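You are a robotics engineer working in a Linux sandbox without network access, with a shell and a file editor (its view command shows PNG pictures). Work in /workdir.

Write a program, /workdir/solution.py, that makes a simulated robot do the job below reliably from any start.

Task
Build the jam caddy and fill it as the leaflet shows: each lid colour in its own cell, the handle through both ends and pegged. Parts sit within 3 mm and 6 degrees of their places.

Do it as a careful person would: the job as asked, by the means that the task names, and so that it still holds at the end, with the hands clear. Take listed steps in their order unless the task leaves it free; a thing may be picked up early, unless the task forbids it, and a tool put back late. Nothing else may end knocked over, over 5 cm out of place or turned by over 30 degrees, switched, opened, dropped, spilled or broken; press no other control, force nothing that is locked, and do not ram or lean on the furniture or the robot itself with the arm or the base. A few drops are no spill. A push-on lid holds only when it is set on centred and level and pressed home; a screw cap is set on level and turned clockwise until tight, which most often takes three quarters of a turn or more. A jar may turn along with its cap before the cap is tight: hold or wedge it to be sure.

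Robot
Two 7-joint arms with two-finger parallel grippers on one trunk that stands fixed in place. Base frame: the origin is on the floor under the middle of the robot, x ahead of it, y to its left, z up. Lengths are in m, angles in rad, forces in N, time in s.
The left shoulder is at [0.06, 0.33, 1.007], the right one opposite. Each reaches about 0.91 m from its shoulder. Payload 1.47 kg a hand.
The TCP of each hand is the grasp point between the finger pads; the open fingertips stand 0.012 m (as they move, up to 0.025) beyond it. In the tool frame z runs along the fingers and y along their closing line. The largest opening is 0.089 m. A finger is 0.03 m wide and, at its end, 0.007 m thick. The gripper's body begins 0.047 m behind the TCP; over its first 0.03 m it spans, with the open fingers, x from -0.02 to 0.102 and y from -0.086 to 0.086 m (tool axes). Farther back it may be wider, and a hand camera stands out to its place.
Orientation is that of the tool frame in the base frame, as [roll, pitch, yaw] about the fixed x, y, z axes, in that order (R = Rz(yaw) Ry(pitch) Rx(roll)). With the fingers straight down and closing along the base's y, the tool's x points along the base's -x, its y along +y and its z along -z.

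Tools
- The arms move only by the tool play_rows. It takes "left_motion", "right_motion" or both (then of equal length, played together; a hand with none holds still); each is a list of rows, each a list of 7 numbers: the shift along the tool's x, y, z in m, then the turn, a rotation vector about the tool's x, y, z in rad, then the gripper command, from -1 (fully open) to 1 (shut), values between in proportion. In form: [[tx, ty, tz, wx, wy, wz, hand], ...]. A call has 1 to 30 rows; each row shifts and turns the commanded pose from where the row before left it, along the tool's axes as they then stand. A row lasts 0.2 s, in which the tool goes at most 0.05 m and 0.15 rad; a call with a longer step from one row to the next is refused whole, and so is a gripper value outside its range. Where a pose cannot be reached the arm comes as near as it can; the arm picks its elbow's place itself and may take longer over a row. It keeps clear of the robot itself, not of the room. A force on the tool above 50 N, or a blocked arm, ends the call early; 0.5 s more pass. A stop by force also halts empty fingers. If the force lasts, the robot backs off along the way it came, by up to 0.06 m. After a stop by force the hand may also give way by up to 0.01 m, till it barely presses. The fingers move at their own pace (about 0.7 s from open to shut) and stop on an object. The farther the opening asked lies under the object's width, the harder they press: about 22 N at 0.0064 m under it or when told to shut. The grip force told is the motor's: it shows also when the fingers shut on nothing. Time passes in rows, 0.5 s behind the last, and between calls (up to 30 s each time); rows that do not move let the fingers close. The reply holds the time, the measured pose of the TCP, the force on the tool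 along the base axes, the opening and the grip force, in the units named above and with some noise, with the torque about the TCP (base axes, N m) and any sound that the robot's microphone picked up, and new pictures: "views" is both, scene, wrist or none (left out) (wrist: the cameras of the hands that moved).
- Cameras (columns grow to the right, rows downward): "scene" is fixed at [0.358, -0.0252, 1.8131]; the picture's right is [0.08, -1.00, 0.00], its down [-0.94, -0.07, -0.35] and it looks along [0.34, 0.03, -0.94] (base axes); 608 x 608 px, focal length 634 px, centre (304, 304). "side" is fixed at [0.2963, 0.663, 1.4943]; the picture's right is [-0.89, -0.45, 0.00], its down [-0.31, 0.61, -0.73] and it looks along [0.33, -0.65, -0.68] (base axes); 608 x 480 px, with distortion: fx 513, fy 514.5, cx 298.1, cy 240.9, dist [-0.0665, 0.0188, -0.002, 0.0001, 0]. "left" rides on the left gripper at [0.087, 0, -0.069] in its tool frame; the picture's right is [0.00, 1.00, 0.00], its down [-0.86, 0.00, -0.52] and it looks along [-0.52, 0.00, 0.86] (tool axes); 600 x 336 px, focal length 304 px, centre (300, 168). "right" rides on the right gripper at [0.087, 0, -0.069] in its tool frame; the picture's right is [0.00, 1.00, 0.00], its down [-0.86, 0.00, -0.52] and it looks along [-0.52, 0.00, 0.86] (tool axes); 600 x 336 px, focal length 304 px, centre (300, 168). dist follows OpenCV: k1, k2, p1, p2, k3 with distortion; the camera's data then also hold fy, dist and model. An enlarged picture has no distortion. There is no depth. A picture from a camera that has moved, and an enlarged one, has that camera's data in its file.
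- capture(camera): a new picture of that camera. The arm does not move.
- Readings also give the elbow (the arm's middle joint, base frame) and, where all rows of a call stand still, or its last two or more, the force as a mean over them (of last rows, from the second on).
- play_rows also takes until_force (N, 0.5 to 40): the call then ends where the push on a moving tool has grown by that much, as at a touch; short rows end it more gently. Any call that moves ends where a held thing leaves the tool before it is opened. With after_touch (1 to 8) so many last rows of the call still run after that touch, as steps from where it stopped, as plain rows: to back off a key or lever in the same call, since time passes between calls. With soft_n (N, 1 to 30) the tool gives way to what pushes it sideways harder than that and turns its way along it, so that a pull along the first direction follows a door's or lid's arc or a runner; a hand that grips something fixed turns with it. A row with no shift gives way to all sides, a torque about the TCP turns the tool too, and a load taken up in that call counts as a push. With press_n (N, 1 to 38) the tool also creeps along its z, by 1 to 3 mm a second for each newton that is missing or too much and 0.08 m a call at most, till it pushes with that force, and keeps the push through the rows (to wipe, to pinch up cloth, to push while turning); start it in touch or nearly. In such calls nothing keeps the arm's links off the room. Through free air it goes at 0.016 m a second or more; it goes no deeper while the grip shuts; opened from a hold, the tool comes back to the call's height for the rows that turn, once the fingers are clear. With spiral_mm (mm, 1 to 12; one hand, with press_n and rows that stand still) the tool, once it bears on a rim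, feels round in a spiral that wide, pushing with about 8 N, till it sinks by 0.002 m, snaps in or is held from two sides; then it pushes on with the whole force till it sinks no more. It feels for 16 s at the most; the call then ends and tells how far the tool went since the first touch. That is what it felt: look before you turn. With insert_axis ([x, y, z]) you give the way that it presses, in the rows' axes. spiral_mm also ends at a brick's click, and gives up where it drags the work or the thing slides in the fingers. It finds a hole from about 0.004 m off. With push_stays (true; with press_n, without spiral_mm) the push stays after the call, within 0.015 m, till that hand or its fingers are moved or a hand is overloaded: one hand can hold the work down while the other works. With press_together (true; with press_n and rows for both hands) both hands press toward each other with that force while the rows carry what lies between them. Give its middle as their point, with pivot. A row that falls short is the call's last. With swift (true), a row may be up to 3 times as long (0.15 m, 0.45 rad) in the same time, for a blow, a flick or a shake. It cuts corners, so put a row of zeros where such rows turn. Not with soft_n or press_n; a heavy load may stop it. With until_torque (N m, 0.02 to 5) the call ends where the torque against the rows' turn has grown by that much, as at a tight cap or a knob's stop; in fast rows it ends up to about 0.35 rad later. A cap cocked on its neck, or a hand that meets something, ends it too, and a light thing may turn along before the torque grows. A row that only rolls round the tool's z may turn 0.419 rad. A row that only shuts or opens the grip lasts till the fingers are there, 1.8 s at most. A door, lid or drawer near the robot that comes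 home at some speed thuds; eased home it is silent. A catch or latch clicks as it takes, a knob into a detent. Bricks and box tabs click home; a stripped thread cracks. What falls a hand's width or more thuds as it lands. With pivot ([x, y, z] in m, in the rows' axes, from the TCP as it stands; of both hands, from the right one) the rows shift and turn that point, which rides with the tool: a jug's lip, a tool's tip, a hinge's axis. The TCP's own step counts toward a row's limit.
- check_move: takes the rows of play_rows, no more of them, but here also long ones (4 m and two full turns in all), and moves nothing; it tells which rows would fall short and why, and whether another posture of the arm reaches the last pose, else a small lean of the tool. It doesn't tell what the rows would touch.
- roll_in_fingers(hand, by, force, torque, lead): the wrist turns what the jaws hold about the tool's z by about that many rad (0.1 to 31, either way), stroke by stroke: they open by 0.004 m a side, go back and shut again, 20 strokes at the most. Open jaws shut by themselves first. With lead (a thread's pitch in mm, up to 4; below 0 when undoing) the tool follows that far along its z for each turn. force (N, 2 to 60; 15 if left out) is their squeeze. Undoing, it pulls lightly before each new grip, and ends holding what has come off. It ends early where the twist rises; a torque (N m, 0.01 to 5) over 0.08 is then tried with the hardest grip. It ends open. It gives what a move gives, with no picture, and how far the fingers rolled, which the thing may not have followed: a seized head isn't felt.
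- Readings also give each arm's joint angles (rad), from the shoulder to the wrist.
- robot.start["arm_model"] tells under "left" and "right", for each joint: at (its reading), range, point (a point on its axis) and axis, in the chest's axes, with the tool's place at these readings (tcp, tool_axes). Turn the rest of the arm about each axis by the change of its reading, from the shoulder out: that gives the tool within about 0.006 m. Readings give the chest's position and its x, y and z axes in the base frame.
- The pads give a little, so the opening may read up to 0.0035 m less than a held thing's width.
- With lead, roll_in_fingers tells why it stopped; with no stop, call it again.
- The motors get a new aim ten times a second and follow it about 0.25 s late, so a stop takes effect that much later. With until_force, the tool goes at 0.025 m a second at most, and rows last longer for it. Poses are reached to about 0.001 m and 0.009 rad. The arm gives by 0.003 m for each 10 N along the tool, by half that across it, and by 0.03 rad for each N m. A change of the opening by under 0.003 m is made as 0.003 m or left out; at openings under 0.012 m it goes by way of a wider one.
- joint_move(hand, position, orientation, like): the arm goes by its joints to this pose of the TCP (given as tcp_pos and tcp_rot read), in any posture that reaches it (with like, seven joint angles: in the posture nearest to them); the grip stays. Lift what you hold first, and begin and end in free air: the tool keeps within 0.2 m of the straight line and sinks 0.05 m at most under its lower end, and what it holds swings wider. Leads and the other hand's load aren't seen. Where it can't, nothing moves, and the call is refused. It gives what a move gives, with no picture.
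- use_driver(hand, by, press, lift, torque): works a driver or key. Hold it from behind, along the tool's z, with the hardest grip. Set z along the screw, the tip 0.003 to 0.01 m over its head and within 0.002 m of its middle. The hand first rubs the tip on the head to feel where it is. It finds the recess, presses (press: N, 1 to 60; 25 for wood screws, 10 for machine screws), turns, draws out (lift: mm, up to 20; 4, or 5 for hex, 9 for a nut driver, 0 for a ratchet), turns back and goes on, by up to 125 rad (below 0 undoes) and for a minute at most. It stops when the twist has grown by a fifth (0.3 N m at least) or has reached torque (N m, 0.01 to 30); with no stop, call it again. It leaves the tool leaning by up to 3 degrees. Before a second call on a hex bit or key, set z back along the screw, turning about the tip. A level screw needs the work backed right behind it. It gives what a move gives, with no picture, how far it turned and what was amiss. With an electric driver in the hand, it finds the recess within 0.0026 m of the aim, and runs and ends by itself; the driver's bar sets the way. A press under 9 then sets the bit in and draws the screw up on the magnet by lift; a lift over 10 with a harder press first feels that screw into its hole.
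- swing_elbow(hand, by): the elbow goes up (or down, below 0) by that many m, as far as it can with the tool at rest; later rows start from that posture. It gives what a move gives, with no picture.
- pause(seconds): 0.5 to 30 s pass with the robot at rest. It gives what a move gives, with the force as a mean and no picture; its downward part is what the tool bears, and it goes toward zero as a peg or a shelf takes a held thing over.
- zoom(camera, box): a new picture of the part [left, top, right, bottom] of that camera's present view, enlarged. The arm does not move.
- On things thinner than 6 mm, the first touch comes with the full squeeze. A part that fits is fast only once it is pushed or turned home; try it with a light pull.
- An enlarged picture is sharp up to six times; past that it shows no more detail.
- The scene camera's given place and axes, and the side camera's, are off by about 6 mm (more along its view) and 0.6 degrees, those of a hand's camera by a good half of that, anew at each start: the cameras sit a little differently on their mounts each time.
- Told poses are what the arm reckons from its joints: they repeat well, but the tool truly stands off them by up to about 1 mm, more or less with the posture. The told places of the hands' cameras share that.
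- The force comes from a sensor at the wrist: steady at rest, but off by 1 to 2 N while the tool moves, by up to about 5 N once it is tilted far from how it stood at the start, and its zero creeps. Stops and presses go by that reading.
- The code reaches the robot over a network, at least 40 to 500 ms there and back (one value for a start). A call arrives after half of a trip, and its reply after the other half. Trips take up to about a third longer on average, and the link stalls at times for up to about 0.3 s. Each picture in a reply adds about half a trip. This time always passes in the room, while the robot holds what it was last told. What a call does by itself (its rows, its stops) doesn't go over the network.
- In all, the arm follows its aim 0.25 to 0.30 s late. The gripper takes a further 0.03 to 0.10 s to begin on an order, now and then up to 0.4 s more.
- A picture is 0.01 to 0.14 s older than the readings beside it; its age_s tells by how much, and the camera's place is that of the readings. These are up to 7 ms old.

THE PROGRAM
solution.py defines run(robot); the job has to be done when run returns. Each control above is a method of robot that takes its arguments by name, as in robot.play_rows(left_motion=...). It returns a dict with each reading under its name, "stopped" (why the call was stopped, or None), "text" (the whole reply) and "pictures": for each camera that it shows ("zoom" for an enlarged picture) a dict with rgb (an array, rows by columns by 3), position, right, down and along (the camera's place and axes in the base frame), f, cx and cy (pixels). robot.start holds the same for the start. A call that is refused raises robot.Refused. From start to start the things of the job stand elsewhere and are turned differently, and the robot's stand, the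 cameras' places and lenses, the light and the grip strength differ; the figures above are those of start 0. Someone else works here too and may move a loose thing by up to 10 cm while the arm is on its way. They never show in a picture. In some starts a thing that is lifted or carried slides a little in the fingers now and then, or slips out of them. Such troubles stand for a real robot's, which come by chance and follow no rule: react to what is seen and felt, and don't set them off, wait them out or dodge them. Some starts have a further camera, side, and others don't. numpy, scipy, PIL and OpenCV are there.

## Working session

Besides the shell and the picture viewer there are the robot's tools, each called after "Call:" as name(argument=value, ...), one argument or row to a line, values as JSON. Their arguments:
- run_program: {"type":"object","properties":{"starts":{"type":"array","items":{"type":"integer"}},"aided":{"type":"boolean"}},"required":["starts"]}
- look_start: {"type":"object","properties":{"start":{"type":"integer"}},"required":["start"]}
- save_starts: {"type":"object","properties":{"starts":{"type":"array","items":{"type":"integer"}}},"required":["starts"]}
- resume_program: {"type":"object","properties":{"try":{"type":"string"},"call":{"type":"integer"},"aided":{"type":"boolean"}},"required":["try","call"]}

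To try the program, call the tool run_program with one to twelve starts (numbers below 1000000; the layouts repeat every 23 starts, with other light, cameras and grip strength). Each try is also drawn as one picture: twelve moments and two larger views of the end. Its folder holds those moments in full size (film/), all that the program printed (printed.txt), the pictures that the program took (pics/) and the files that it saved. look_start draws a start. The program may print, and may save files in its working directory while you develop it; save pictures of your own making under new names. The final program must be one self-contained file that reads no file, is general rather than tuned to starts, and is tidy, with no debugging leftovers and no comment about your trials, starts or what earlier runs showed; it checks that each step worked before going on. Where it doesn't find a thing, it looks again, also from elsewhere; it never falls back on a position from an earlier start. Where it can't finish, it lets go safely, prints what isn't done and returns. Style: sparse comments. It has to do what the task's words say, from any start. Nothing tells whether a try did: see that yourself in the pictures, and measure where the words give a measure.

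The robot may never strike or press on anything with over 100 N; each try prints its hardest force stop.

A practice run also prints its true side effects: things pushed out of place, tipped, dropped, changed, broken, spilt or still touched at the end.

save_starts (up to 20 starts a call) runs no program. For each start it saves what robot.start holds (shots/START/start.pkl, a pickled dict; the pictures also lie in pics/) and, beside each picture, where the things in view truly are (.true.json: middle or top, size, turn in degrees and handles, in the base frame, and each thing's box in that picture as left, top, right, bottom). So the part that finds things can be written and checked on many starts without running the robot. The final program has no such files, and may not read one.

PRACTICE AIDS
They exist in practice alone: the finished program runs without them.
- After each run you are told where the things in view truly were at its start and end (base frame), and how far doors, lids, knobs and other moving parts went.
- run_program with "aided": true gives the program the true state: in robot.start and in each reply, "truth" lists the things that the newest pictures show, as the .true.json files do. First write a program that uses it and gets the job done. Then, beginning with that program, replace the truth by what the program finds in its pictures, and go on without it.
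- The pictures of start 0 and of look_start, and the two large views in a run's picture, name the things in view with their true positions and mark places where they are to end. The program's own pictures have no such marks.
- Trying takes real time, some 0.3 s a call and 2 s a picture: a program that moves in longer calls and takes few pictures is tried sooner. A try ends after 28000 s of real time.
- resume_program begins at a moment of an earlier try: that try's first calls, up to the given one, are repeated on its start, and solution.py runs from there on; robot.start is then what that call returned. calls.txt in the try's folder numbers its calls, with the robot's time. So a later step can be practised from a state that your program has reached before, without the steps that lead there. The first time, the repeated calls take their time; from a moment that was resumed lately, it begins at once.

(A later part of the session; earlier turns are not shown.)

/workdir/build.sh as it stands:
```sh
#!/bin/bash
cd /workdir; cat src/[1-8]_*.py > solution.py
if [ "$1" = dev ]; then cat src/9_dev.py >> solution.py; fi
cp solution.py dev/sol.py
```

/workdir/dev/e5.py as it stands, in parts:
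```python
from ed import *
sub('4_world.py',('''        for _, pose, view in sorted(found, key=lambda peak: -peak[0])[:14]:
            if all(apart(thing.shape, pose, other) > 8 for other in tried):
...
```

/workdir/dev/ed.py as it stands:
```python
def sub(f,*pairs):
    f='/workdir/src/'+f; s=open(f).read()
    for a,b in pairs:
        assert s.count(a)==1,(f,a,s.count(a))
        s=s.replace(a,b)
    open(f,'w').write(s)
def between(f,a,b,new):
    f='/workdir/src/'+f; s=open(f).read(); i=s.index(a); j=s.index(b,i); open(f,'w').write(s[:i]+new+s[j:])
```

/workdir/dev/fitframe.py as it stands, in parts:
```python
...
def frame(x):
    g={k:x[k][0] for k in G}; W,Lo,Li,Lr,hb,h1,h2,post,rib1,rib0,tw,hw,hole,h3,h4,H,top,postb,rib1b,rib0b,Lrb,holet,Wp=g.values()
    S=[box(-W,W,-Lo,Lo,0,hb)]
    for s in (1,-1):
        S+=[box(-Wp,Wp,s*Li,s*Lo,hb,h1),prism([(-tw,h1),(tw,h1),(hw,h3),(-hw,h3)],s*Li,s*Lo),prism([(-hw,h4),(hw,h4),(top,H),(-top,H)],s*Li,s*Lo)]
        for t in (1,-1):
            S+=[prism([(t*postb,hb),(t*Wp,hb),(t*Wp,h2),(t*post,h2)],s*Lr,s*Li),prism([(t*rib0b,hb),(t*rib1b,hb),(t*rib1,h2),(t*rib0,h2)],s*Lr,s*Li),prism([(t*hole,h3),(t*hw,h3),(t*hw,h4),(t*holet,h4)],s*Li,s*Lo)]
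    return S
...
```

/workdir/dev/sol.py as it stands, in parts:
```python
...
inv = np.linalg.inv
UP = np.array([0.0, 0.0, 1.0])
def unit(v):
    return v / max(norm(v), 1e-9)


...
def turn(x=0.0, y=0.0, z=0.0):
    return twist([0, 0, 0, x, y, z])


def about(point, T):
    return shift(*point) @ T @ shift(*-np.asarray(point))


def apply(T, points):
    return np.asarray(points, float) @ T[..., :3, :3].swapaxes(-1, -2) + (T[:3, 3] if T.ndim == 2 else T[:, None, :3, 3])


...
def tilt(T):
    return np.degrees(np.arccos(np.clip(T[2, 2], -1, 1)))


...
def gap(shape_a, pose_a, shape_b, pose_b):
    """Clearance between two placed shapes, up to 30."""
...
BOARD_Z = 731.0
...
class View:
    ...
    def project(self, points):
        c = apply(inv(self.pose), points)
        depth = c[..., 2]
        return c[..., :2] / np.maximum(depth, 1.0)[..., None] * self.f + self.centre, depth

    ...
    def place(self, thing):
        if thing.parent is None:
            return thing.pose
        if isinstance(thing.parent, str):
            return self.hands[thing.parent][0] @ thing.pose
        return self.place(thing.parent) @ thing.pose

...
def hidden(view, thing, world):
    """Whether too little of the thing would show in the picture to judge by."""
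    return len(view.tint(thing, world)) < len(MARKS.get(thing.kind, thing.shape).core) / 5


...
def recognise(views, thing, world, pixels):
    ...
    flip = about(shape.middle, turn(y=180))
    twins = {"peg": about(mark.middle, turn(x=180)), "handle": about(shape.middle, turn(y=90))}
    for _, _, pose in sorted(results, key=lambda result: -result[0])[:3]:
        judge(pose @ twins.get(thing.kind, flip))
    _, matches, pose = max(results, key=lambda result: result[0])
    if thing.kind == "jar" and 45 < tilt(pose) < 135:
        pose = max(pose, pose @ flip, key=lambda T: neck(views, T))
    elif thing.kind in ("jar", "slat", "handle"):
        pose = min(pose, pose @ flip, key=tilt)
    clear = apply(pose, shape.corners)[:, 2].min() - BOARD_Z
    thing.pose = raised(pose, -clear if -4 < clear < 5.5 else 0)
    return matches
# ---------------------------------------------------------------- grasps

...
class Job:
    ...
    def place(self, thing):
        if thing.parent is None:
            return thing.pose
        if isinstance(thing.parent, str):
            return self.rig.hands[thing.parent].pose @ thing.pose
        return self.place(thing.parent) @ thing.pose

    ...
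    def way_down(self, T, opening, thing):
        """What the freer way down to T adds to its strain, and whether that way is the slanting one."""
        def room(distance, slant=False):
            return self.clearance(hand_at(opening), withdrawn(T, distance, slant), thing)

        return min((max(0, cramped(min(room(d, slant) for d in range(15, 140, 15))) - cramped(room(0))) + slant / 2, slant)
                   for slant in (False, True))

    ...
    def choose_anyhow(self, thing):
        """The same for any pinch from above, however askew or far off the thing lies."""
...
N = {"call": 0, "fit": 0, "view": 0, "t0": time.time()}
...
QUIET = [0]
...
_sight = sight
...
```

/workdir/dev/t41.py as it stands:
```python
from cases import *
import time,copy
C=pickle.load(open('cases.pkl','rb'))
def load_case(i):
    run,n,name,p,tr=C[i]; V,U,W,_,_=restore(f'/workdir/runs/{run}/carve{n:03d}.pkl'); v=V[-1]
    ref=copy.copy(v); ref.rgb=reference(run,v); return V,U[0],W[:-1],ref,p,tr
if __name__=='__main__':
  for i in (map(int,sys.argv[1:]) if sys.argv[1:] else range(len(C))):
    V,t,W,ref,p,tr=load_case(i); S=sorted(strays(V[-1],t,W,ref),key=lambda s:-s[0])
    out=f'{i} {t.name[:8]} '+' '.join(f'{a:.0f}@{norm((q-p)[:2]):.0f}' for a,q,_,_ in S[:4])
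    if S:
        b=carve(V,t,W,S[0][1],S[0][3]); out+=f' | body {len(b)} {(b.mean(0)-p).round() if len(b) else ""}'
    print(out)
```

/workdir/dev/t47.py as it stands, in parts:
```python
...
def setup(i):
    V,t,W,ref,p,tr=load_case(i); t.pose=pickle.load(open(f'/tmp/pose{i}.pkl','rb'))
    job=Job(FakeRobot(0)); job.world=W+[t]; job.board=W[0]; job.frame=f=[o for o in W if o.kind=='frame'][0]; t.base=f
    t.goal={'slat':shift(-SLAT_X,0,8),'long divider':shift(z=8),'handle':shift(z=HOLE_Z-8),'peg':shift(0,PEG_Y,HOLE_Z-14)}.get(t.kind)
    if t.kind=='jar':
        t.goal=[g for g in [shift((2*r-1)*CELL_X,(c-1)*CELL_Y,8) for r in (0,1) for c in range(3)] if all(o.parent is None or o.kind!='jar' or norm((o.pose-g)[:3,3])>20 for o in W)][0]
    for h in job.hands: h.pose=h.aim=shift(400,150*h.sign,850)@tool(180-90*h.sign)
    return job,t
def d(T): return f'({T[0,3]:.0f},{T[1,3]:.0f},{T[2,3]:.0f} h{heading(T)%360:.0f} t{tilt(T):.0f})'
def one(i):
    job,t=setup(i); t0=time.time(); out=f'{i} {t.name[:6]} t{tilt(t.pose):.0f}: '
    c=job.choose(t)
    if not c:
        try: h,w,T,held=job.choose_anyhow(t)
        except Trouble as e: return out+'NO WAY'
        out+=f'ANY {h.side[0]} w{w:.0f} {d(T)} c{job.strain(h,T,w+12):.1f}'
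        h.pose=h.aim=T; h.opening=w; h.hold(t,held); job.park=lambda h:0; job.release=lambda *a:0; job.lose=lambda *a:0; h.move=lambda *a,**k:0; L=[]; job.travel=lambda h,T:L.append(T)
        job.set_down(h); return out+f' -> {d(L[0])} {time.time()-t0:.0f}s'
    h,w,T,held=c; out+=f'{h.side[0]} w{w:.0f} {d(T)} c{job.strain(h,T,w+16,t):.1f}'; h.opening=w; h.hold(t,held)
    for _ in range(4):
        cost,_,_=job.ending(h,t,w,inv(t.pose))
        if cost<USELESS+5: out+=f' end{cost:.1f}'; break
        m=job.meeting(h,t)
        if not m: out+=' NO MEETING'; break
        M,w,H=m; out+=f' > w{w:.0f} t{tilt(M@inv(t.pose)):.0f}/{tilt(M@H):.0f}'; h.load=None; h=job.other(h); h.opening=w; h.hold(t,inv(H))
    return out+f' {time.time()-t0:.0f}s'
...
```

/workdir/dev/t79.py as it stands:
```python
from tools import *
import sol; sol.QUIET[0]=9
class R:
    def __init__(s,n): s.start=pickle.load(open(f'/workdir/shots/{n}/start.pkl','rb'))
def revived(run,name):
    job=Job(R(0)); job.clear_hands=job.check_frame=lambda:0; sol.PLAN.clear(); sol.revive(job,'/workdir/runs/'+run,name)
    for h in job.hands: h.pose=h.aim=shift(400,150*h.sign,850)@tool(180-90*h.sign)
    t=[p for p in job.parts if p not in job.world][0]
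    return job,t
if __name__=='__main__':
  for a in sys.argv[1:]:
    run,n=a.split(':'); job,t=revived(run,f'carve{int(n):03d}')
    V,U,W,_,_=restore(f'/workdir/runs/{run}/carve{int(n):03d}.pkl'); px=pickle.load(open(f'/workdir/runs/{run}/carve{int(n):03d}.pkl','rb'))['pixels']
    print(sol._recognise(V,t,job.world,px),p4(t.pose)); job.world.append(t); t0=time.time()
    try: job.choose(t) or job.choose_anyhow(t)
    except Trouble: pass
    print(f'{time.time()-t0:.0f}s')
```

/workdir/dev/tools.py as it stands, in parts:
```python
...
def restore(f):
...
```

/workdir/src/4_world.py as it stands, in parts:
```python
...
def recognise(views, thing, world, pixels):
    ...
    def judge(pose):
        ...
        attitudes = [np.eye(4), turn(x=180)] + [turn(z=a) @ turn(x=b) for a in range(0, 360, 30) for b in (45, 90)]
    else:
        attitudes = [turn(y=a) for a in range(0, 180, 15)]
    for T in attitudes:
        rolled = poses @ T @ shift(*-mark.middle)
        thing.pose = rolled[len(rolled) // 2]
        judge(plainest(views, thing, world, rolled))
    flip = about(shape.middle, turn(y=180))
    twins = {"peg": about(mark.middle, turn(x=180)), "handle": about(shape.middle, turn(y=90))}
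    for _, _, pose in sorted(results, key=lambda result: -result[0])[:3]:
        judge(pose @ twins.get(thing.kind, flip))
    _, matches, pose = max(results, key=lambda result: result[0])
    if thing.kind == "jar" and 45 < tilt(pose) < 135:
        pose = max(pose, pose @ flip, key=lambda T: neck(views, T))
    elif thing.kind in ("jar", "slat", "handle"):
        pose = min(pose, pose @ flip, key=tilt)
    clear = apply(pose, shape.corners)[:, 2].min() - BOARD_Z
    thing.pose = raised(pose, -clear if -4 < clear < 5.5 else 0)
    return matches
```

View /tmp/v.png

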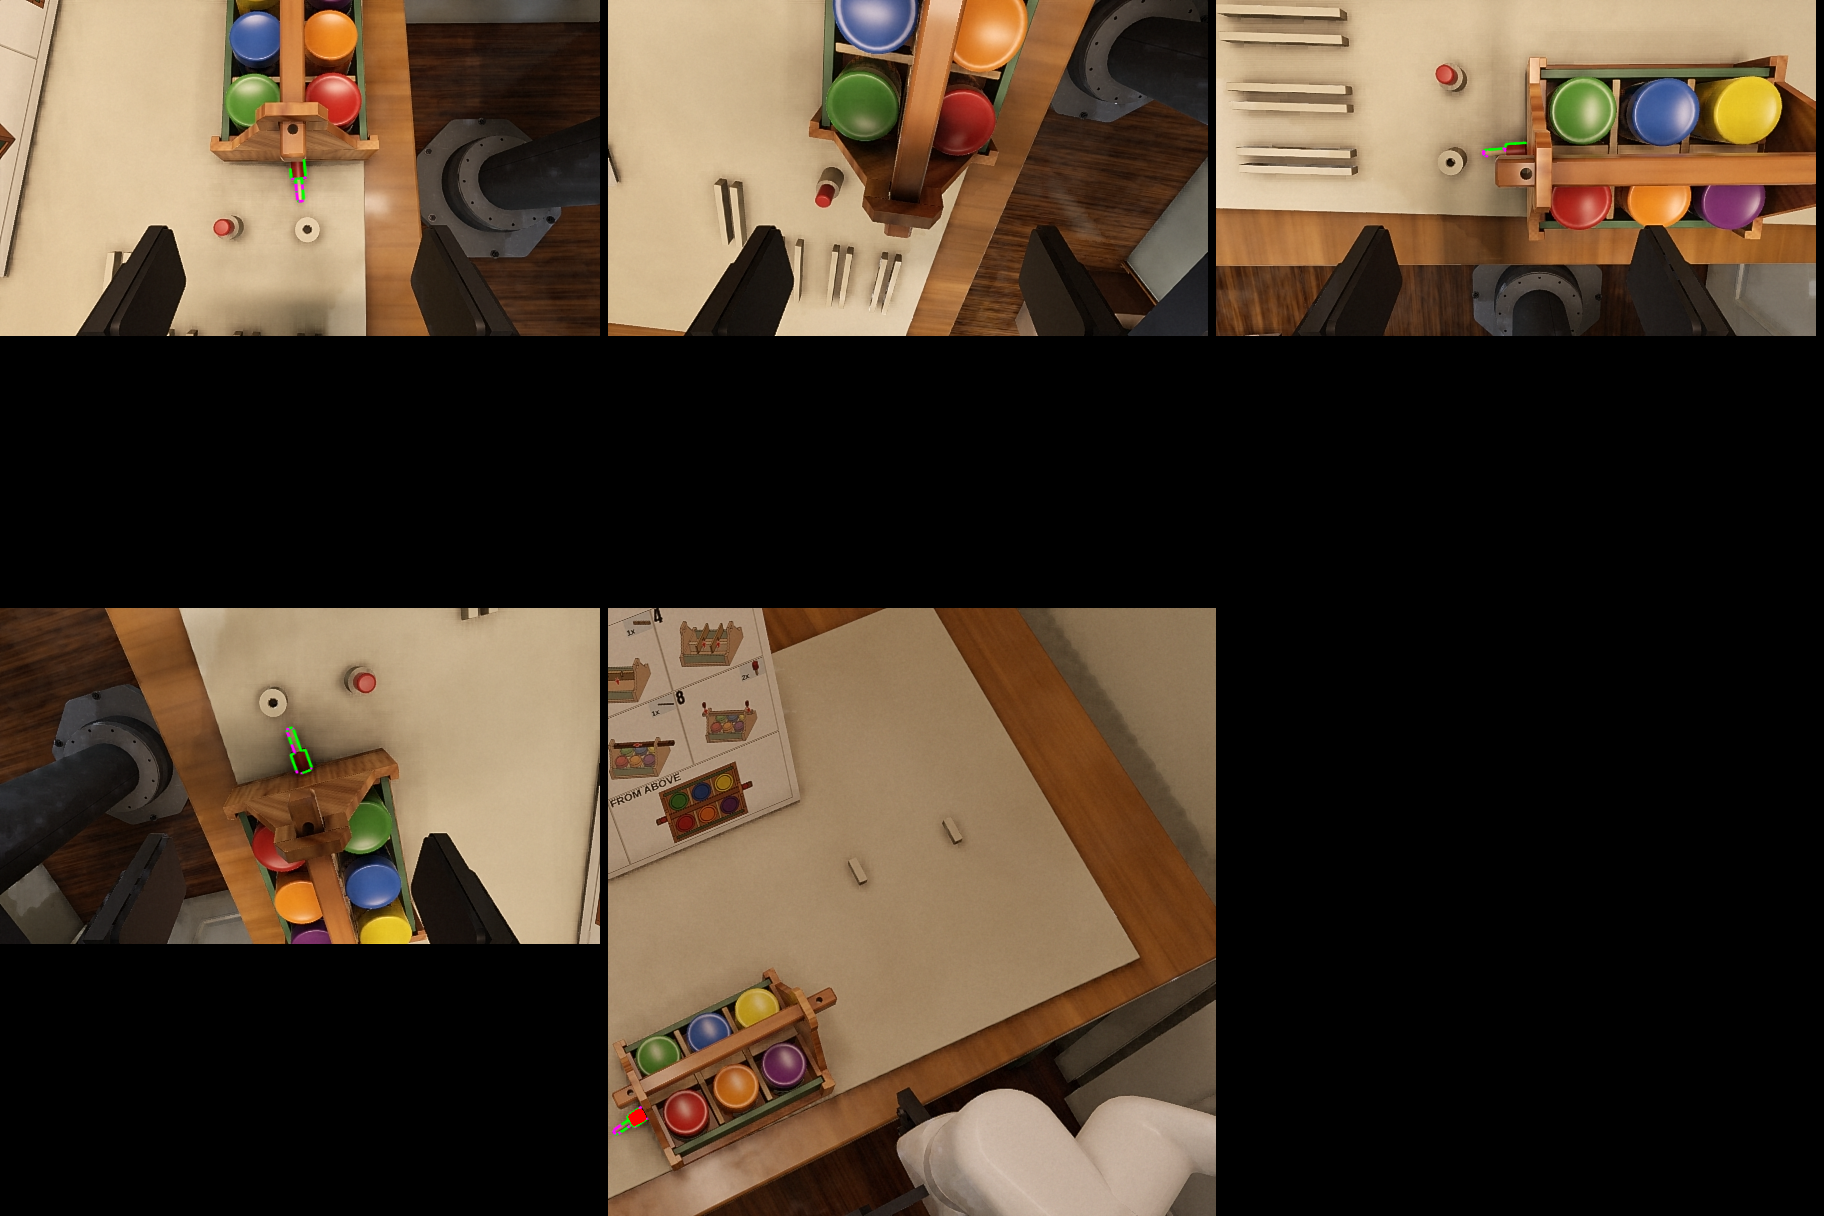

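```bash
cd /workdir; python - <<'EOF'
import sys; sys.path.insert(0,'dev')
from ed import *
sub('4_world.py',
('''    twins = {"peg": about(mark.middle, turn(x=180)), "handle": about(shape.middle, turn(y=90))}
    for _, _, pose in sorted(results, key=lambda result: -result[0])[:3]:
        judge(pose @ twins.get(thing.kind, flip))
''','''    twins = {"peg": [about(mark.middle, turn(x, y)) for x, y in ((180, 0), (15, 0), (-15, 0), (0, 15), (0, -15))],
             "handle": [about(shape.middle, turn(y=90))]}
    likeliest = sorted(results, key=lambda result: -result[0])[:3]
    for (_, _, pose), twin in itertools.product(likeliest, twins.get(thing.kind, [flip])):
        judge(pose @ twin)
'''))
EOF
./build.sh dev; cd dev; timeout 560 python t79.py 026_start122:197 026_start122:225 026_start120:203 2>&1 | grep -v REVIVED | cut -c1-160
```

```text
True (607.3,94.3,735.2 h-8.55 t83.5)
choose peg [call 0, 10s]
choose_anyhow peg [call 0, 12s]
   -> left 5.9 (606.5,98.7,760.9 h-141.86 t140.0) slant True held [ 14.95   3.95  21.   -46.96 -42.22  87.41]
54s
True (602.6,101.0,733.4 h23.72 t75.2)
choose peg [call 0, 75s]
choose_anyhow peg [call 0, 78s]
   -> left 12.6 (603.7,90.3,761.3 h95.26 t160.0) slant True held [-19.73   0.12  22.56 -62.    67.5  -67.94]
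44s
True (588.8,101.5,736.9 h-39.24 t87.8)
choose peg [call 0, 130s]
choose_anyhow peg [call 0, 133s]
   -> left 13.1 (578.5,92.7,761.0 h-122.07 t140.0) slant True held [ 25.43   3.99  10.11 -40.63 -40.83  82.89]
40s
```

```bash
cd /workdir/dev; cat > t80.py <<'EOF'
"""does the stock check keep unmoved loose parts and drop struck ones? uses the scene picture of each carve dump"""
from tools import *
import sol,glob,re
from multiprocessing import Pool
def one(f):
    sol.QUIET[0]=9; sol.log=lambda *a:0
    V,U,W,_,_=restore(f); v=V[-1]; W=[t for t in W if t is not U[0]]; out=[]; n=0
    if v.camera!='scene': return 0,[]
    for p in [t for t in W if t.parent is None and t.kind not in('board','frame','holder')]:
        uv=v.project(p.pose[:3,3])[0]
        if np.abs(uv-v.size/2).max()>0.36*v.size[0]: continue
        n+=1
        if not(hidden(v,p,W) or sol._sight(v,p,W)): out.append(f"{f.split('/')[-2][-7:]}:{f[-7:-4]} lost={U[0].name} drops {p.name} {sol.N['settled'][0]:.2f}/{sol.N['settled'][1]:.2f}")
    return n,out
F=[f for d in sorted(glob.glob('/workdir/runs/02[346]_start*')) for f in sorted(glob.glob(d+'/carve*.pkl'))[:3]]
with Pool(2) as P:
    R=P.map(one,F)
print(len(F),'dumps',sum(r[0] for r in R),'checks'); print('\n'.join(o for r in R for o in r[1]))
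EOF
timeout 560 python t80.py 2>&1 | tail -30
```

```text
65 dumps 194 checks
start23:106 lost=purple jar drops handle 0.24/0.76
start23:110 lost=purple jar drops handle 0.24/0.76
start27:150 lost=blue jar drops handle 0.42/0.92
start28:189 lost=purple jar drops short divider 0.09/0.00
tart125:125 lost=red jar drops handle 0.07/0.03
```

```bash
cd /workdir; grep -h -B1 -E "carve[0-9]+ peg .* True" runs/02[0-6]_start*/log.txt runs/018_start*/log.txt | grep -v '^--' | paste - - | sed -E 's/truth //; s/\(\[[0-9.]+, [-0-9.]+, 0.752\], [-0-9.]+, 0, \[0.732, 0.772\]\)//; s/\(\[[0-9.]+, [-0-9.]+, 0.84[0-9]\][^)]*\)//; s/carve[0-9]+ peg [a-z]+ [0-9]+px -> True//' | sort -u -k1,3 | cut -c1-130 | head -40
```

```text
  [([0.565, 0.062, 0.751], -121.0, 180, [0.731, 0.771]), ]	  middle [565.  63. 751.] h178 t178
  [([0.572, -0.234, 0.738], -33.0, 90, [0.728, 0.748]), ]	  middle [ 572. -234.  738.] h57 t90
  [([0.578, 0.085, 0.738], -30.0, 90, [0.728, 0.748]), ]	  middle [578.  85. 738.] h-118 t91
  [([0.592, 0.082, 0.738], -50.0, 90, [0.731, 0.745]), ]	  middle [592.  82. 737.] h-9 t84
  [([0.6, 0.174, 0.765], -117.0, 23, [0.744, 0.787]), ]	  middle [601. 174. 766.] h79 t24
  [([0.602, 0.131, 0.738], 57.0, 90, [0.729, 0.747]), ]	  middle [602. 131. 738.] h93 t87
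  [([0.605, 0.082, 0.738], 4.0, 90, [0.731, 0.745]), ]	  middle [604.  82. 738.] h24 t75
  [([0.655, 0.087, 0.738], 134.0, 90, [0.729, 0.747]), ]	  middle [654.  87. 738.] h33 t87
  [([0.68, 0.378, 0.738], 175.0, 90, [0.728, 0.748]), ]	  middle [680. 378. 738.] h-91 t89
  [([0.694, 0.134, 0.763], 97.0, 180, [0.743, 0.783]), ]	  middle [694. 134. 764.] h162 t179
  [([0.694, 0.135, 0.763], 98.0, 180, [0.743, 0.783]), ]	  middle [694. 135. 764.] h-21 t180
  [([0.695, 0.136, 0.763], 100.0, 180, [0.743, 0.783]), ]	  middle [695. 136. 764.] h159 t180
  [([0.695, 0.137, 0.763], 149.0, 180, [0.743, 0.783]), ]	  middle [695. 137. 764.] h177 t179
  [([0.696, 0.135, 0.763], 171.0, 180, [0.743, 0.783]), ]	  middle [697. 135. 764.] h171 t179
  [([0.696, 0.137, 0.763], -99.0, 180, [0.743, 0.783]), ]	  middle [696. 137. 764.] h-175 t179
  [([0.696, 0.138, 0.763], 27.0, 180, [0.743, 0.783]), ]	  middle [696. 138. 764.] h-109 t180
  [([0.696, 0.139, 0.763], 30.0, 180, [0.743, 0.783]), ]	  middle [696. 139. 764.] h175 t180
  [([0.697, 0.134, 0.763], 161.0, 180, [0.743, 0.783]), ]	  middle [697. 134. 764.] h-89 t180
  [([0.697, 0.135, 0.763], 167.0, 180, [0.743, 0.783]), ]	  middle [697. 135. 764.] h-24 t179
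  [([0.704, 0.092, 0.738], -178.0, 90, [0.73, 0.746]), ]	  middle [704.  92. 738.] h86 t90
  [([0.705, 0.14, 0.738], 1.0, 90, [0.73, 0.746]), ]	  middle [705. 139. 738.] h-86 t90
  [([0.74, -0.197, 0.738], 33.0, 90, [0.728, 0.748]), ]	  middle [ 741. -197.  738.] h114 t91
  [, ([0.488, -0.158, 0.729], 164.0, 90, [0.72, 0.738])]	  middle [ 488. -158.  731.] h-22 t92
  [, ([0.581, 0.368, 0.738], -167.0, 90, [0.728, 0.748])]	  middle [580. 368. 738.] h89 t88
  [, ([0.585, -0.038, 0.78], -98.0, 91, [0.771, 0.789])]	  middle [582. -34. 788.] h91 t64
  [, ([0.595, -0.138, 0.844], -102.0, 0, [0.824, 0.864])]	  middle [593.  64. 865.] h-161 t178
  [, ([0.6, -0.116, 0.844], -35.0, 0, [0.824, 0.864])]	  middle [ 600. -116.  865.] h-176 t173
  [, ([0.603, -0.141, 0.738], 40.0, 90, [0.729, 0.747])]	  middle [ 602. -141.  738.] h-50 t90
  [, ([0.611, -0.087, 0.844], 40.0, 0, [0.824, 0.864])]	  middle [611. -88. 866.] h176 t171
  [, ([0.611, -0.089, 0.844], 8.0, 0, [0.824, 0.864])]	  middle [611. -89. 867.] h163 t177
  [, ([0.621, -0.17, 0.844], -12.0, 0, [0.824, 0.864])]	  middle [ 630. -168.  850.] h-84 t39
  [, ([0.624, -0.168, 0.844], -11.0, 0, [0.824, 0.864])]	  middle [ 624. -167.  867.] h171 t176
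  [, ([0.631, -0.167, 0.844], -18.0, 0, [0.824, 0.864])]	  middle [ 630. -166.  867.] h-178 t175
  [, ([0.631, 0.063, 0.751], -34.0, 180, [0.731, 0.771])]	  middle [631.  64. 751.] h179 t179
  [, ([0.632, 0.177, 0.738], 43.0, 90, [0.729, 0.747])]	  middle [632. 176. 738.] h93 t87
  [, ([0.637, 0.219, 0.752], -89.0, 0, [0.732, 0.772])]	  middle [569. 217. 751.] h-1 t0
  [, ([0.642, 0.093, 0.751], 6.0, 180, [0.731, 0.771])]	  middle [642.  92. 751.] h-173 t180
  [, ([0.653, 0.0, 0.804], 139.0, 90, [0.794, 0.814])]	  middle [653.  -0. 805.] h45 t89
  [, ([0.66, 0.152, 0.752], -92.0, 0, [0.732, 0.772])]	  middle [590. 152. 751.] h-153 t0
  [, ([0.667, 0.124, 0.752], -78.0, 0, [0.732, 0.772])]	  middle [593. 127. 751.] h93 t14
```

```bash
cd /workdir; python - <<'EOF'
import sys; sys.path.insert(0,'dev')
from ed import *
sub('4_world.py',
('''    twins = {"peg": [about(mark.middle, turn(x, y)) for x, y in ((180, 0), (15, 0), (-15, 0), (0, 15), (0, -15))],
             "handle": [about(shape.middle, turn(y=90))]}
    likeliest = sorted(results, key=lambda result: -result[0])[:3]
    for (_, _, pose), twin in itertools.product(likeliest, twins.get(thing.kind, [flip])):
        judge(pose @ twin)
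''','''    twins = {"peg": about(mark.middle, turn(x=180)), "handle": about(shape.middle, turn(y=90))}
    for _, _, pose in sorted(results, key=lambda result: -result[0])[:3]:
        judge(pose @ twins.get(thing.kind, flip))
'''),
('''        pose = min(pose, pose @ flip, key=tilt)
''','''        pose = min(pose, pose @ flip, key=tilt)
    elif thing.kind == "peg" and 70 < tilt(pose) < 100 and apply(pose, mark.middle)[2] < BOARD_Z + 12:
        axis = unit(np.cross(UP, pose[:3, 2]))  # It rests on the side of its head, which is the heavier end.
        pose = about(apply(pose, mark.middle), turn(*axis * (90 - tilt(pose)))) @ pose
'''))
EOF
./build.sh dev; cd dev; timeout 300 python t79.py 026_start122:225 2>&1 | grep -v REVIVED | cut -c1-160
sed -i 's/h,w,T,held=job.choose_anyhow(t)/h,w,T,sl,held=job.choose_anyhow(t)/; s/h,w,T,held=c;/h,w,T,sl,held=c;/; s/{d(T)} c{job/{d(T)} s{int(sl)} c{job/g' t47.py; cp sol.py /tmp/sol_new.py; grep -n "log" t41.py | head -3
```

```text
True (602.5,102.0,737.8 h95.26 t90.0)
choose peg [call 0, 7s]
choose_anyhow peg [call 0, 10s]
   -> left 6.0 (602.6,101.0,760.9 h95.26 t140.0) slant True held [-15.71  -0.    17.04 -36.96  40.23 -79.25]
22s
```

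```bash
cd /workdir/dev; timeout 575 python t47.py 2>&1 | grep -E "^[0-9]+ |Error" | cut -c1-140
```

```text
0 slat t1: l w7 (577,318,775 h93 t165) s0 c1.2 end0.0 0s
1 slat t1: l w7 (618,245,775 h272 t164) s0 c0.3 end0.0 0s
2 long d t88: l w34 (736,62,759 h109 t170) s0 c5.0 > w12 t134/134 end0.0 1s
3 purple t0: r w45 (579,-97,808 h119 t170) s0 c0.0 end0.1 0s
4 orange t1: r w45 (597,-428,800 h200 t171) s0 c0.0 end0.0 0s
5 red ja t91: r w46 (694,-255,767 h147 t174) s0 c0.0 > w45 t135/135 end0.0 7s
6 purple t1: r w45 (671,-228,799 h104 t169) s0 c0.0 end0.2 0s
7 handle t3: r w16 (780,-214,760 h98 t172) s0 c1.5 end0.2 0s
8 peg t72: l w14 (604,157,787 h236 t128) s0 c5.2 end0.3 2s
TypeError: 'NoneType' object is not subscriptable
TypeError: 'NoneType' object is not subscriptable
```

```bash
cd /workdir/dev; sed -i 's/; t.base=f$/; t.base=f; t.home=f.pose[:3,3]+(0,-300 if t.kind in ("jar","handle") else 300,0)/' t47.py; timeout 578 python t47.py $(seq 9 33) 2>&1 | grep -E "^[0-9]+ |Error" | cut -c1-140
```

```text
9 peg t87: NO WAY
10 handle t89: r w16 (717,-249,759 h122 t178) s0 c0.0 > w16 t135/135 > w16 t160/160 end0.2 1s
11 peg t88: ANY l w14 (628,150,761 h240 t160) s0 c0.2 -> (636,387,801 h181 t160) 9s
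12 peg t90: NO WAY
13 handle t3: r w16 (725,-295,763 h140 t160) s0 c1.2 end0.2 0s
14 peg t1: l w14 (625,43,899 h149 t159) s0 c0.0 end0.2 0s
15 peg t92: ANY l w13 (784,143,761 h164 t160) s0 c0.2 -> (688,143,801 h93 t160) 6s
16 peg t7: l w14 (649,99,785 h139 t166) s0 c0.0 end0.2 1s
17 handle t3: r w16 (745,-326,773 h263 t178) s0 c0.0 end0.3 0s
18 peg t88: l w6 (579,169,758 h267 t166) s0 c3.7 > w14 t139/139 end3.1 10s
19 peg t89: ANY l w14 (683,160,757 h248 t180) s0 c0.2 -> (704,150,797 h181 t180) 6s
20 slat t89: l w34 (714,86,767 h187 t170) s0 c0.0 > w7 t134/134 end0.0 1s
21 slat t1: l w7 (615,368,775 h91 t160) s0 c2.0 end0.0 0s
22 long d t116: ANY l w20 (692,299,770 h90 t155) s0 c4.8 -> (661,465,858 h186 t166) 12s
23 slat t41: ANY l w26 (586,194,757 h135 t180) s0 c0.0 -> (695,132,797 h134 t180) 6s
24 slat t45: r w7 (550,-33,793 h266 t147) s0 c4.0 > w34 t135/135 > w7 t135/135 end0.0 1s
25 long d t1: l w12 (684,202,775 h102 t166) s0 c0.0 end0.0 0s
26 slat t0: l w7 (601,239,774 h87 t165) s0 c1.6 end0.0 0s
27 slat t86: l w34 (571,149,761 h76 t162) s0 c0.0 > w7 t135/135 end0.1 0s
28 long d t7: r w12 (606,-68,781 h299 t163) s0 c0.0 end0.0 0s
29 yellow t2: r w45 (588,-271,800 h107 t172) s0 c0.0 end0.1 0s
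30 purple t2: r w45 (671,-276,800 h111 t172) s0 c0.0 end0.1 0s
31 red ja t91: ANY r w59 (570,-227,752 h109 t180) s0 c0.0 -> (669,-260,792 h177 t180) 7s
32 red ja t91: ANY r w46 (526,-195,759 h199 t140) s0 c0.2 -> (667,-291,799 h267 t140) 8s
33 yellow t3: r w45 (592,-269,800 h242 t167) s0 c0.0 end0.0 0s
```

```bash
cd /workdir/dev; cat > t81.py <<'EOF'
from t47 import *
import sol; sol.log=lambda *a:0
def one2(a):
    i,old=a; job,t=setup(i)
    if old: job.way_down=lambda *a:(0,False)
    f=job.frame.pose
    near=[(o.kind,round(gap(t.shape,t.pose,o.shape,job.place(o)),1)) for o in job.world if o is not t and gap(t.shape,t.pose,o.shape,job.place(o))<20]
    try: r=job.choose_anyhow(t); r=f'{r[0].side} w{r[1]:.1f} {d(r[2])} path {Job.way_down(job,r[2],r[1]+12,None)}'
    except Trouble: r='NO WAY'
    return f'{i} old={old} at {apply(inv(f)@t.pose,t.shape.middle).round()} axis {t.pose[:3,2].round(2)} {near} {r}'
with Pool(2) as P: print('\n'.join(P.map(one2,[(9,1),(12,1)])))
EOF
timeout 500 python t81.py 2>&1 | tail -4 | cut -c1-260
```

```text
9 old=1 at [-5. 20. 14.] axis [-0.5   0.86  0.06] [('board', np.float64(8.4)), ('frame', np.float64(-0.2)), ('jar', np.float64(0.5)), ('jar', np.float64(3.5)), ('jar', np.float64(19.7)), ('jar', np.float64(0.7))] NO WAY
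12 old=1 at [-22. -26.  16.] axis [ 1.   -0.06 -0.  ] [('board', np.float64(9.8)), ('frame', np.float64(1.2)), ('jar', np.float64(-0.6)), ('jar', np.float64(16.7)), ('jar', np.float64(15.4)), ('jar', np.float64(1.9))] NO WAY
```

```bash
cd /workdir; cat > dev/resume.json <<'EOF'
{"125": ["/workdir/runs/026_start125", "carve125", 633.9, [8, 9, 10, 12, 13]],
 "122": ["/workdir/runs/026_start122", "carve197", 867.9, [13]],
 "120": ["/workdir/runs/026_start120", "carve203", 889.8, [13]]}
EOF
./build.sh dev; cp -r src keep/src_027
```

```text
(no output)
```

Call:
resume_program(
  try="026_start125",
  call=367,
  aided=true,
)

```text
start 125: the program ran to its end; ended at 1081 s after 231 calls; force stops 0; side effects: none; picture: runs/027_start125/film.png
truly, at the start (base frame, m): caddy frame middle [0.731, -0.041, 0.795], turned -88.0 degrees; side slat middle [0.571, 0.254, 0.748], turned -88.0 degrees; side slat middle [0.626, 0.256, 0.748], turned -88.0 degrees; long divider middle [0.684, 0.258, 0.748], turned -88.0 degrees; short divider middle [0.74, 0.33, 0.748], turned -88.0 degrees; short divider middle [0.745, 0.185, 0.748], turned -88.0 degrees; strawberry jam jar middle [0.681, -0.338, 0.76], turned -113.0 degrees; apricot jam jar middle [0.599, -0.426, 0.76], turned -96.0 degrees; plum jam jar middle [0.678, -0.253, 0.76], turned -79.0 degrees; gooseberry jam jar middle [0.596, -0.341, 0.76], turned -112.0 degrees; blueberry jam jar middle [0.684, -0.423, 0.76], turned -95.0 degrees; lemon jam jar middle [0.593, -0.256, 0.76], turned -78.0 degrees; handle bar middle [0.761, -0.33, 0.749], turned -88.0 degrees; peg middle [0.581, 0.114, 0.752], turned -88.0 degrees; peg middle [0.651, 0.116, 0.752], turned -88.0 degrees
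truly, at the end (base frame, m): caddy frame middle [0.617, -0.054, 0.795], turned -90.0 degrees; side slat middle [0.677, -0.054, 0.756], turned -90.0 degrees; side slat middle [0.559, -0.054, 0.756], turned 90.0 degrees; long divider middle [0.618, -0.054, 0.756], turned -90.0 degrees; short divider middle [0.618, -0.082, 0.756], turned 0.0 degrees; short divider middle [0.618, -0.027, 0.756], turned 0.0 degrees; strawberry jam jar middle [0.587, 0.003, 0.768], turned -13.0 degrees; apricot jam jar middle [0.587, -0.054, 0.768], turned -69.0 degrees; plum jam jar middle [0.588, -0.109, 0.768], turned -81.0 degrees; gooseberry jam jar middle [0.596, -0.341, 0.76], turned -112.0 degrees; blueberry jam jar middle [0.684, -0.423, 0.76], turned -95.0 degrees; lemon jam jar middle [0.593, -0.256, 0.76], turned -78.0 degrees; handle bar middle [0.617, -0.054, 0.838], turned 90.0 degrees; peg middle [0.581, 0.114, 0.752], turned -88.0 degrees; peg middle [0.651, 0.116, 0.752], turned -88.0 degrees; cream work board middle [0.791, -0.039, 0.738], turned -88.0 degrees
The caddy is built and filled.
```

```bash
cd /workdir; grep -E "^(REVIVED|set_in|recover|locate|choose|hand_over|set_down|TROUBLE| carve|   [-=f]|  truth)" runs/027_start125/log.txt | cut -c1-140 | head -40
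```

```text
REVIVED red jar {'skip': [0, 1, 2, 3, 4, 5, 6, 8, 9, 10, 12, 13]}
set_in red jar [call 12, 1293s]
recover red jar [call 12, 1293s]
locate red jar [call 15, 1298s]
  truth [([0.744, -0.34, 0.754], -91.0, 90, [0.724, 0.784])]
 carve11 red jar scene 1903px -> True middle [ 745. -341.  754.] h-2 t91
   found  red jar (716.2,-339.9,754.5 h-2.43 t90.5)
locate handle [call 29, 1348s]
  truth [([0.8, -0.329, 0.739], -85.0, 90, [0.731, 0.747])]
 carve18 handle scene 5173px -> True middle [ 801. -330.  740.] h5 t89
   found  handle (808.8,-329.5,739.8 h4.81 t88.8)
choose red jar [call 43, 1401s]
   -> right 46.0 (735.2,-341.7,766.9 h178.65 t173.8) slant False held [-19.    -0.    12.65 -69.28  69.28 -69.28]
hand_over right red jar [call 54, 1480s]
   =>  red jar (-30.6,56.0,8.7 h-0.00 t1.1) misfit 1.8
set_in handle [call 94, 1666s]
choose handle [call 94, 1666s]
choose_anyhow handle [call 94, 1666s]
   -> right 14.0 (794.6,-330.7,766.9 h94.81 t165.0) slant False held [ -0.    -6.75  29.82 -81.28  80.69  60.57]
set_down right [call 105, 1708s]
locate handle [call 113, 1766s]
  truth [([0.717, -0.182, 0.739], 2.0, 90, [0.731, 0.747])]
 carve41 handle scene 4504px -> True middle [ 718. -182.  739.] h92 t88
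   found  handle (717.9,-173.9,739.1 h91.76 t88.4)
choose handle [call 129, 1832s]
   -> right 16.0 (718.1,-181.4,757.2 h-178.24 t178.4) slant False held [ -0.    -8.    17.89 -69.28  69.28  69.28]
hand_over right handle [call 140, 1910s]
hand_over left handle [call 160, 2004s]
   =>  handle (-0.3,-0.1,100.7 h-0.01 t0.1) misfit 0.4
```

Call:
resume_program(
  try="026_start122",
  call=577,
  aided=true,
)

```text
start 122: the program ran to its end; ended at 1185 s after 152 calls; force stops 0; side effects: none; picture: runs/028_start122/film.png
truly, at the start (base frame, m): caddy frame middle [0.737, -0.038, 0.795], turned -92.0 degrees; side slat middle [0.597, 0.267, 0.748], turned -92.0 degrees; side slat middle [0.652, 0.265, 0.748], turned -92.0 degrees; long divider middle [0.71, 0.263, 0.748], turned -92.0 degrees; short divider middle [0.771, 0.331, 0.748], turned -92.0 degrees; short divider middle [0.767, 0.186, 0.748], turned -92.0 degrees; strawberry jam jar middle [0.667, -0.331, 0.76], turned -117.0 degrees; apricot jam jar middle [0.579, -0.413, 0.76], turned -100.0 degrees; plum jam jar middle [0.67, -0.246, 0.76], turned -83.0 degrees; gooseberry jam jar middle [0.582, -0.328, 0.76], turned -116.0 degrees; blueberry jam jar middle [0.664, -0.415, 0.76], turned -99.0 degrees; lemon jam jar middle [0.585, -0.243, 0.76], turned -82.0 degrees; handle bar middle [0.747, -0.328, 0.749], turned -92.0 degrees; peg middle [0.597, 0.127, 0.752], turned -92.0 degrees; peg middle [0.667, 0.125, 0.752], turned -92.0 degrees
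truly, at the end (base frame, m): caddy frame middle [0.609, -0.03, 0.795], turned -90.0 degrees; side slat middle [0.668, -0.031, 0.756], turned -90.0 degrees; side slat middle [0.55, -0.03, 0.756], turned -90.0 degrees; long divider middle [0.609, -0.03, 0.756], turned -90.0 degrees; short divider middle [0.609, -0.003, 0.756], turned -180.0 degrees; short divider middle [0.609, -0.058, 0.756], turned -1.0 degrees; strawberry jam jar middle [0.578, 0.026, 0.768], turned -117.0 degrees; apricot jam jar middle [0.579, -0.03, 0.768], turned -70.0 degrees; plum jam jar middle [0.577, -0.084, 0.768], turned -87.0 degrees; gooseberry jam jar middle [0.641, 0.026, 0.768], turned -99.0 degrees; blueberry jam jar middle [0.639, -0.03, 0.768], turned 60.0 degrees; lemon jam jar middle [0.639, -0.086, 0.768], turned -82.0 degrees; handle bar middle [0.609, -0.031, 0.838], turned 89.0 degrees; peg middle [0.609, 0.071, 0.844], turned -40.0 degrees; peg middle [0.667, 0.125, 0.752], turned -92.0 degrees; cream work board middle [0.797, -0.04, 0.738], turned -92.0 degrees
The caddy is built and filled.
```

Call:
resume_program(
  try="026_start120",
  call=562,
  aided=true,
)

```text
start 120: the program ran to its end; ended at 1182 s after 135 calls; force stops 0; side effects: none; picture: runs/029_start120/film.png
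truly, at the start (base frame, m): caddy frame middle [0.724, -0.043, 0.795], turned -93.0 degrees; side slat middle [0.588, 0.264, 0.748], turned -93.0 degrees; side slat middle [0.643, 0.261, 0.748], turned -93.0 degrees; long divider middle [0.7, 0.259, 0.748], turned -93.0 degrees; short divider middle [0.763, 0.326, 0.748], turned -93.0 degrees; short divider middle [0.756, 0.181, 0.748], turned -93.0 degrees; strawberry jam jar middle [0.65, -0.335, 0.76], turned -118.0 degrees; apricot jam jar middle [0.561, -0.416, 0.76], turned -101.0 degrees; plum jam jar middle [0.654, -0.25, 0.76], turned -84.0 degrees; gooseberry jam jar middle [0.565, -0.331, 0.76], turned -117.0 degrees; blueberry jam jar middle [0.646, -0.419, 0.76], turned -100.0 degrees; lemon jam jar middle [0.569, -0.246, 0.76], turned -83.0 degrees; handle bar middle [0.73, -0.333, 0.749], turned -93.0 degrees; peg middle [0.586, 0.124, 0.752], turned -93.0 degrees; peg middle [0.656, 0.121, 0.752], turned -93.0 degrees
truly, at the end (base frame, m): caddy frame middle [0.596, -0.037, 0.795], turned -89.0 degrees; side slat middle [0.655, -0.037, 0.756], turned -89.0 degrees; side slat middle [0.537, -0.038, 0.756], turned -89.0 degrees; long divider middle [0.596, -0.038, 0.756], turned 91.0 degrees; short divider middle [0.596, -0.01, 0.756], turned -179.0 degrees; short divider middle [0.596, -0.065, 0.756], turned 1.0 degrees; strawberry jam jar middle [0.565, 0.019, 0.768], turned -114.0 degrees; apricot jam jar middle [0.566, -0.037, 0.768], turned -69.0 degrees; plum jam jar middle [0.566, -0.093, 0.768], turned -80.0 degrees; gooseberry jam jar middle [0.627, 0.018, 0.768], turned -98.0 degrees; blueberry jam jar middle [0.626, -0.036, 0.768], turned 81.0 degrees; lemon jam jar middle [0.628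, -0.092, 0.768], turned -81.0 degrees; handle bar middle [0.596, -0.038, 0.838], turned -89.0 degrees; peg middle [0.595, 0.065, 0.844], turned -3.0 degrees; peg middle [0.656, 0.121, 0.752], turned -93.0 degrees; cream work board middle [0.784, -0.045, 0.738], turned -93.0 degrees
The caddy is built and filled.
```

```bash
cd /workdir && ls && ls dev | head -120 | tr '\n' ' ' && wc -l src/*.py && cat build.sh && ls dev/*.json
```

```text
build.sh
dev
fit001.pkl
keep
pics
runs
shots
solution.py
src
start0
__pycache__ cases.pkl cases.py ctl.py cv.py drops.023.json drops.old.json e1.py e2.py e3.py e4.py e5.py ed.py ez.py fit001.pkl fit002.pkl fit003.pkl fit004.pkl fit005.pkl fit006.pkl fit007.pkl fit008.pkl fit009.pkl fit010.pkl fit011.pkl fitframe.py geo.py ik.py kin.py lg.sh lib.py lp.sh mkdrops.py mos.py options_pegs.json.off park.py pegv.py resume.json show.py sim.py sol.py sv.sh sw.py t1.py t2.py t20.py t21.py t22.py t23.py t24.py t25.py t3.py t30.py t31.py t32.py t4.py t40.py t41.py t42.py t43.py t44.py t45.py t46.py t47.py t5.py t50.py t51.py t52.py t53.py t54.py t6.py t60.py t61.py t62.py t63.py t64.py t65.py t66.py t67.py t68.py t69.py t7.py t70.py t71.py t72.py t73.py t74.py t75.py t76.py t77.py t78.py t79.py t8.py t80.py t81.py t9.py tools.py tr.sh    267 src/1_geometry.py
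   341 src/2_vision.py
   209 src/3_arm.py
   212 src/4_world.py
   911 src/5_job.py
   244 src/9_dev.py
  2184 total
#!/bin/bash
cd /workdir; cat src/[1-8]_*.py > solution.py
if [ "$1" = dev ]; then cat src/9_dev.py >> solution.py; fi
cp solution.py dev/sol.py
dev/drops.023.json
dev/drops.old.json
dev/resume.json
```

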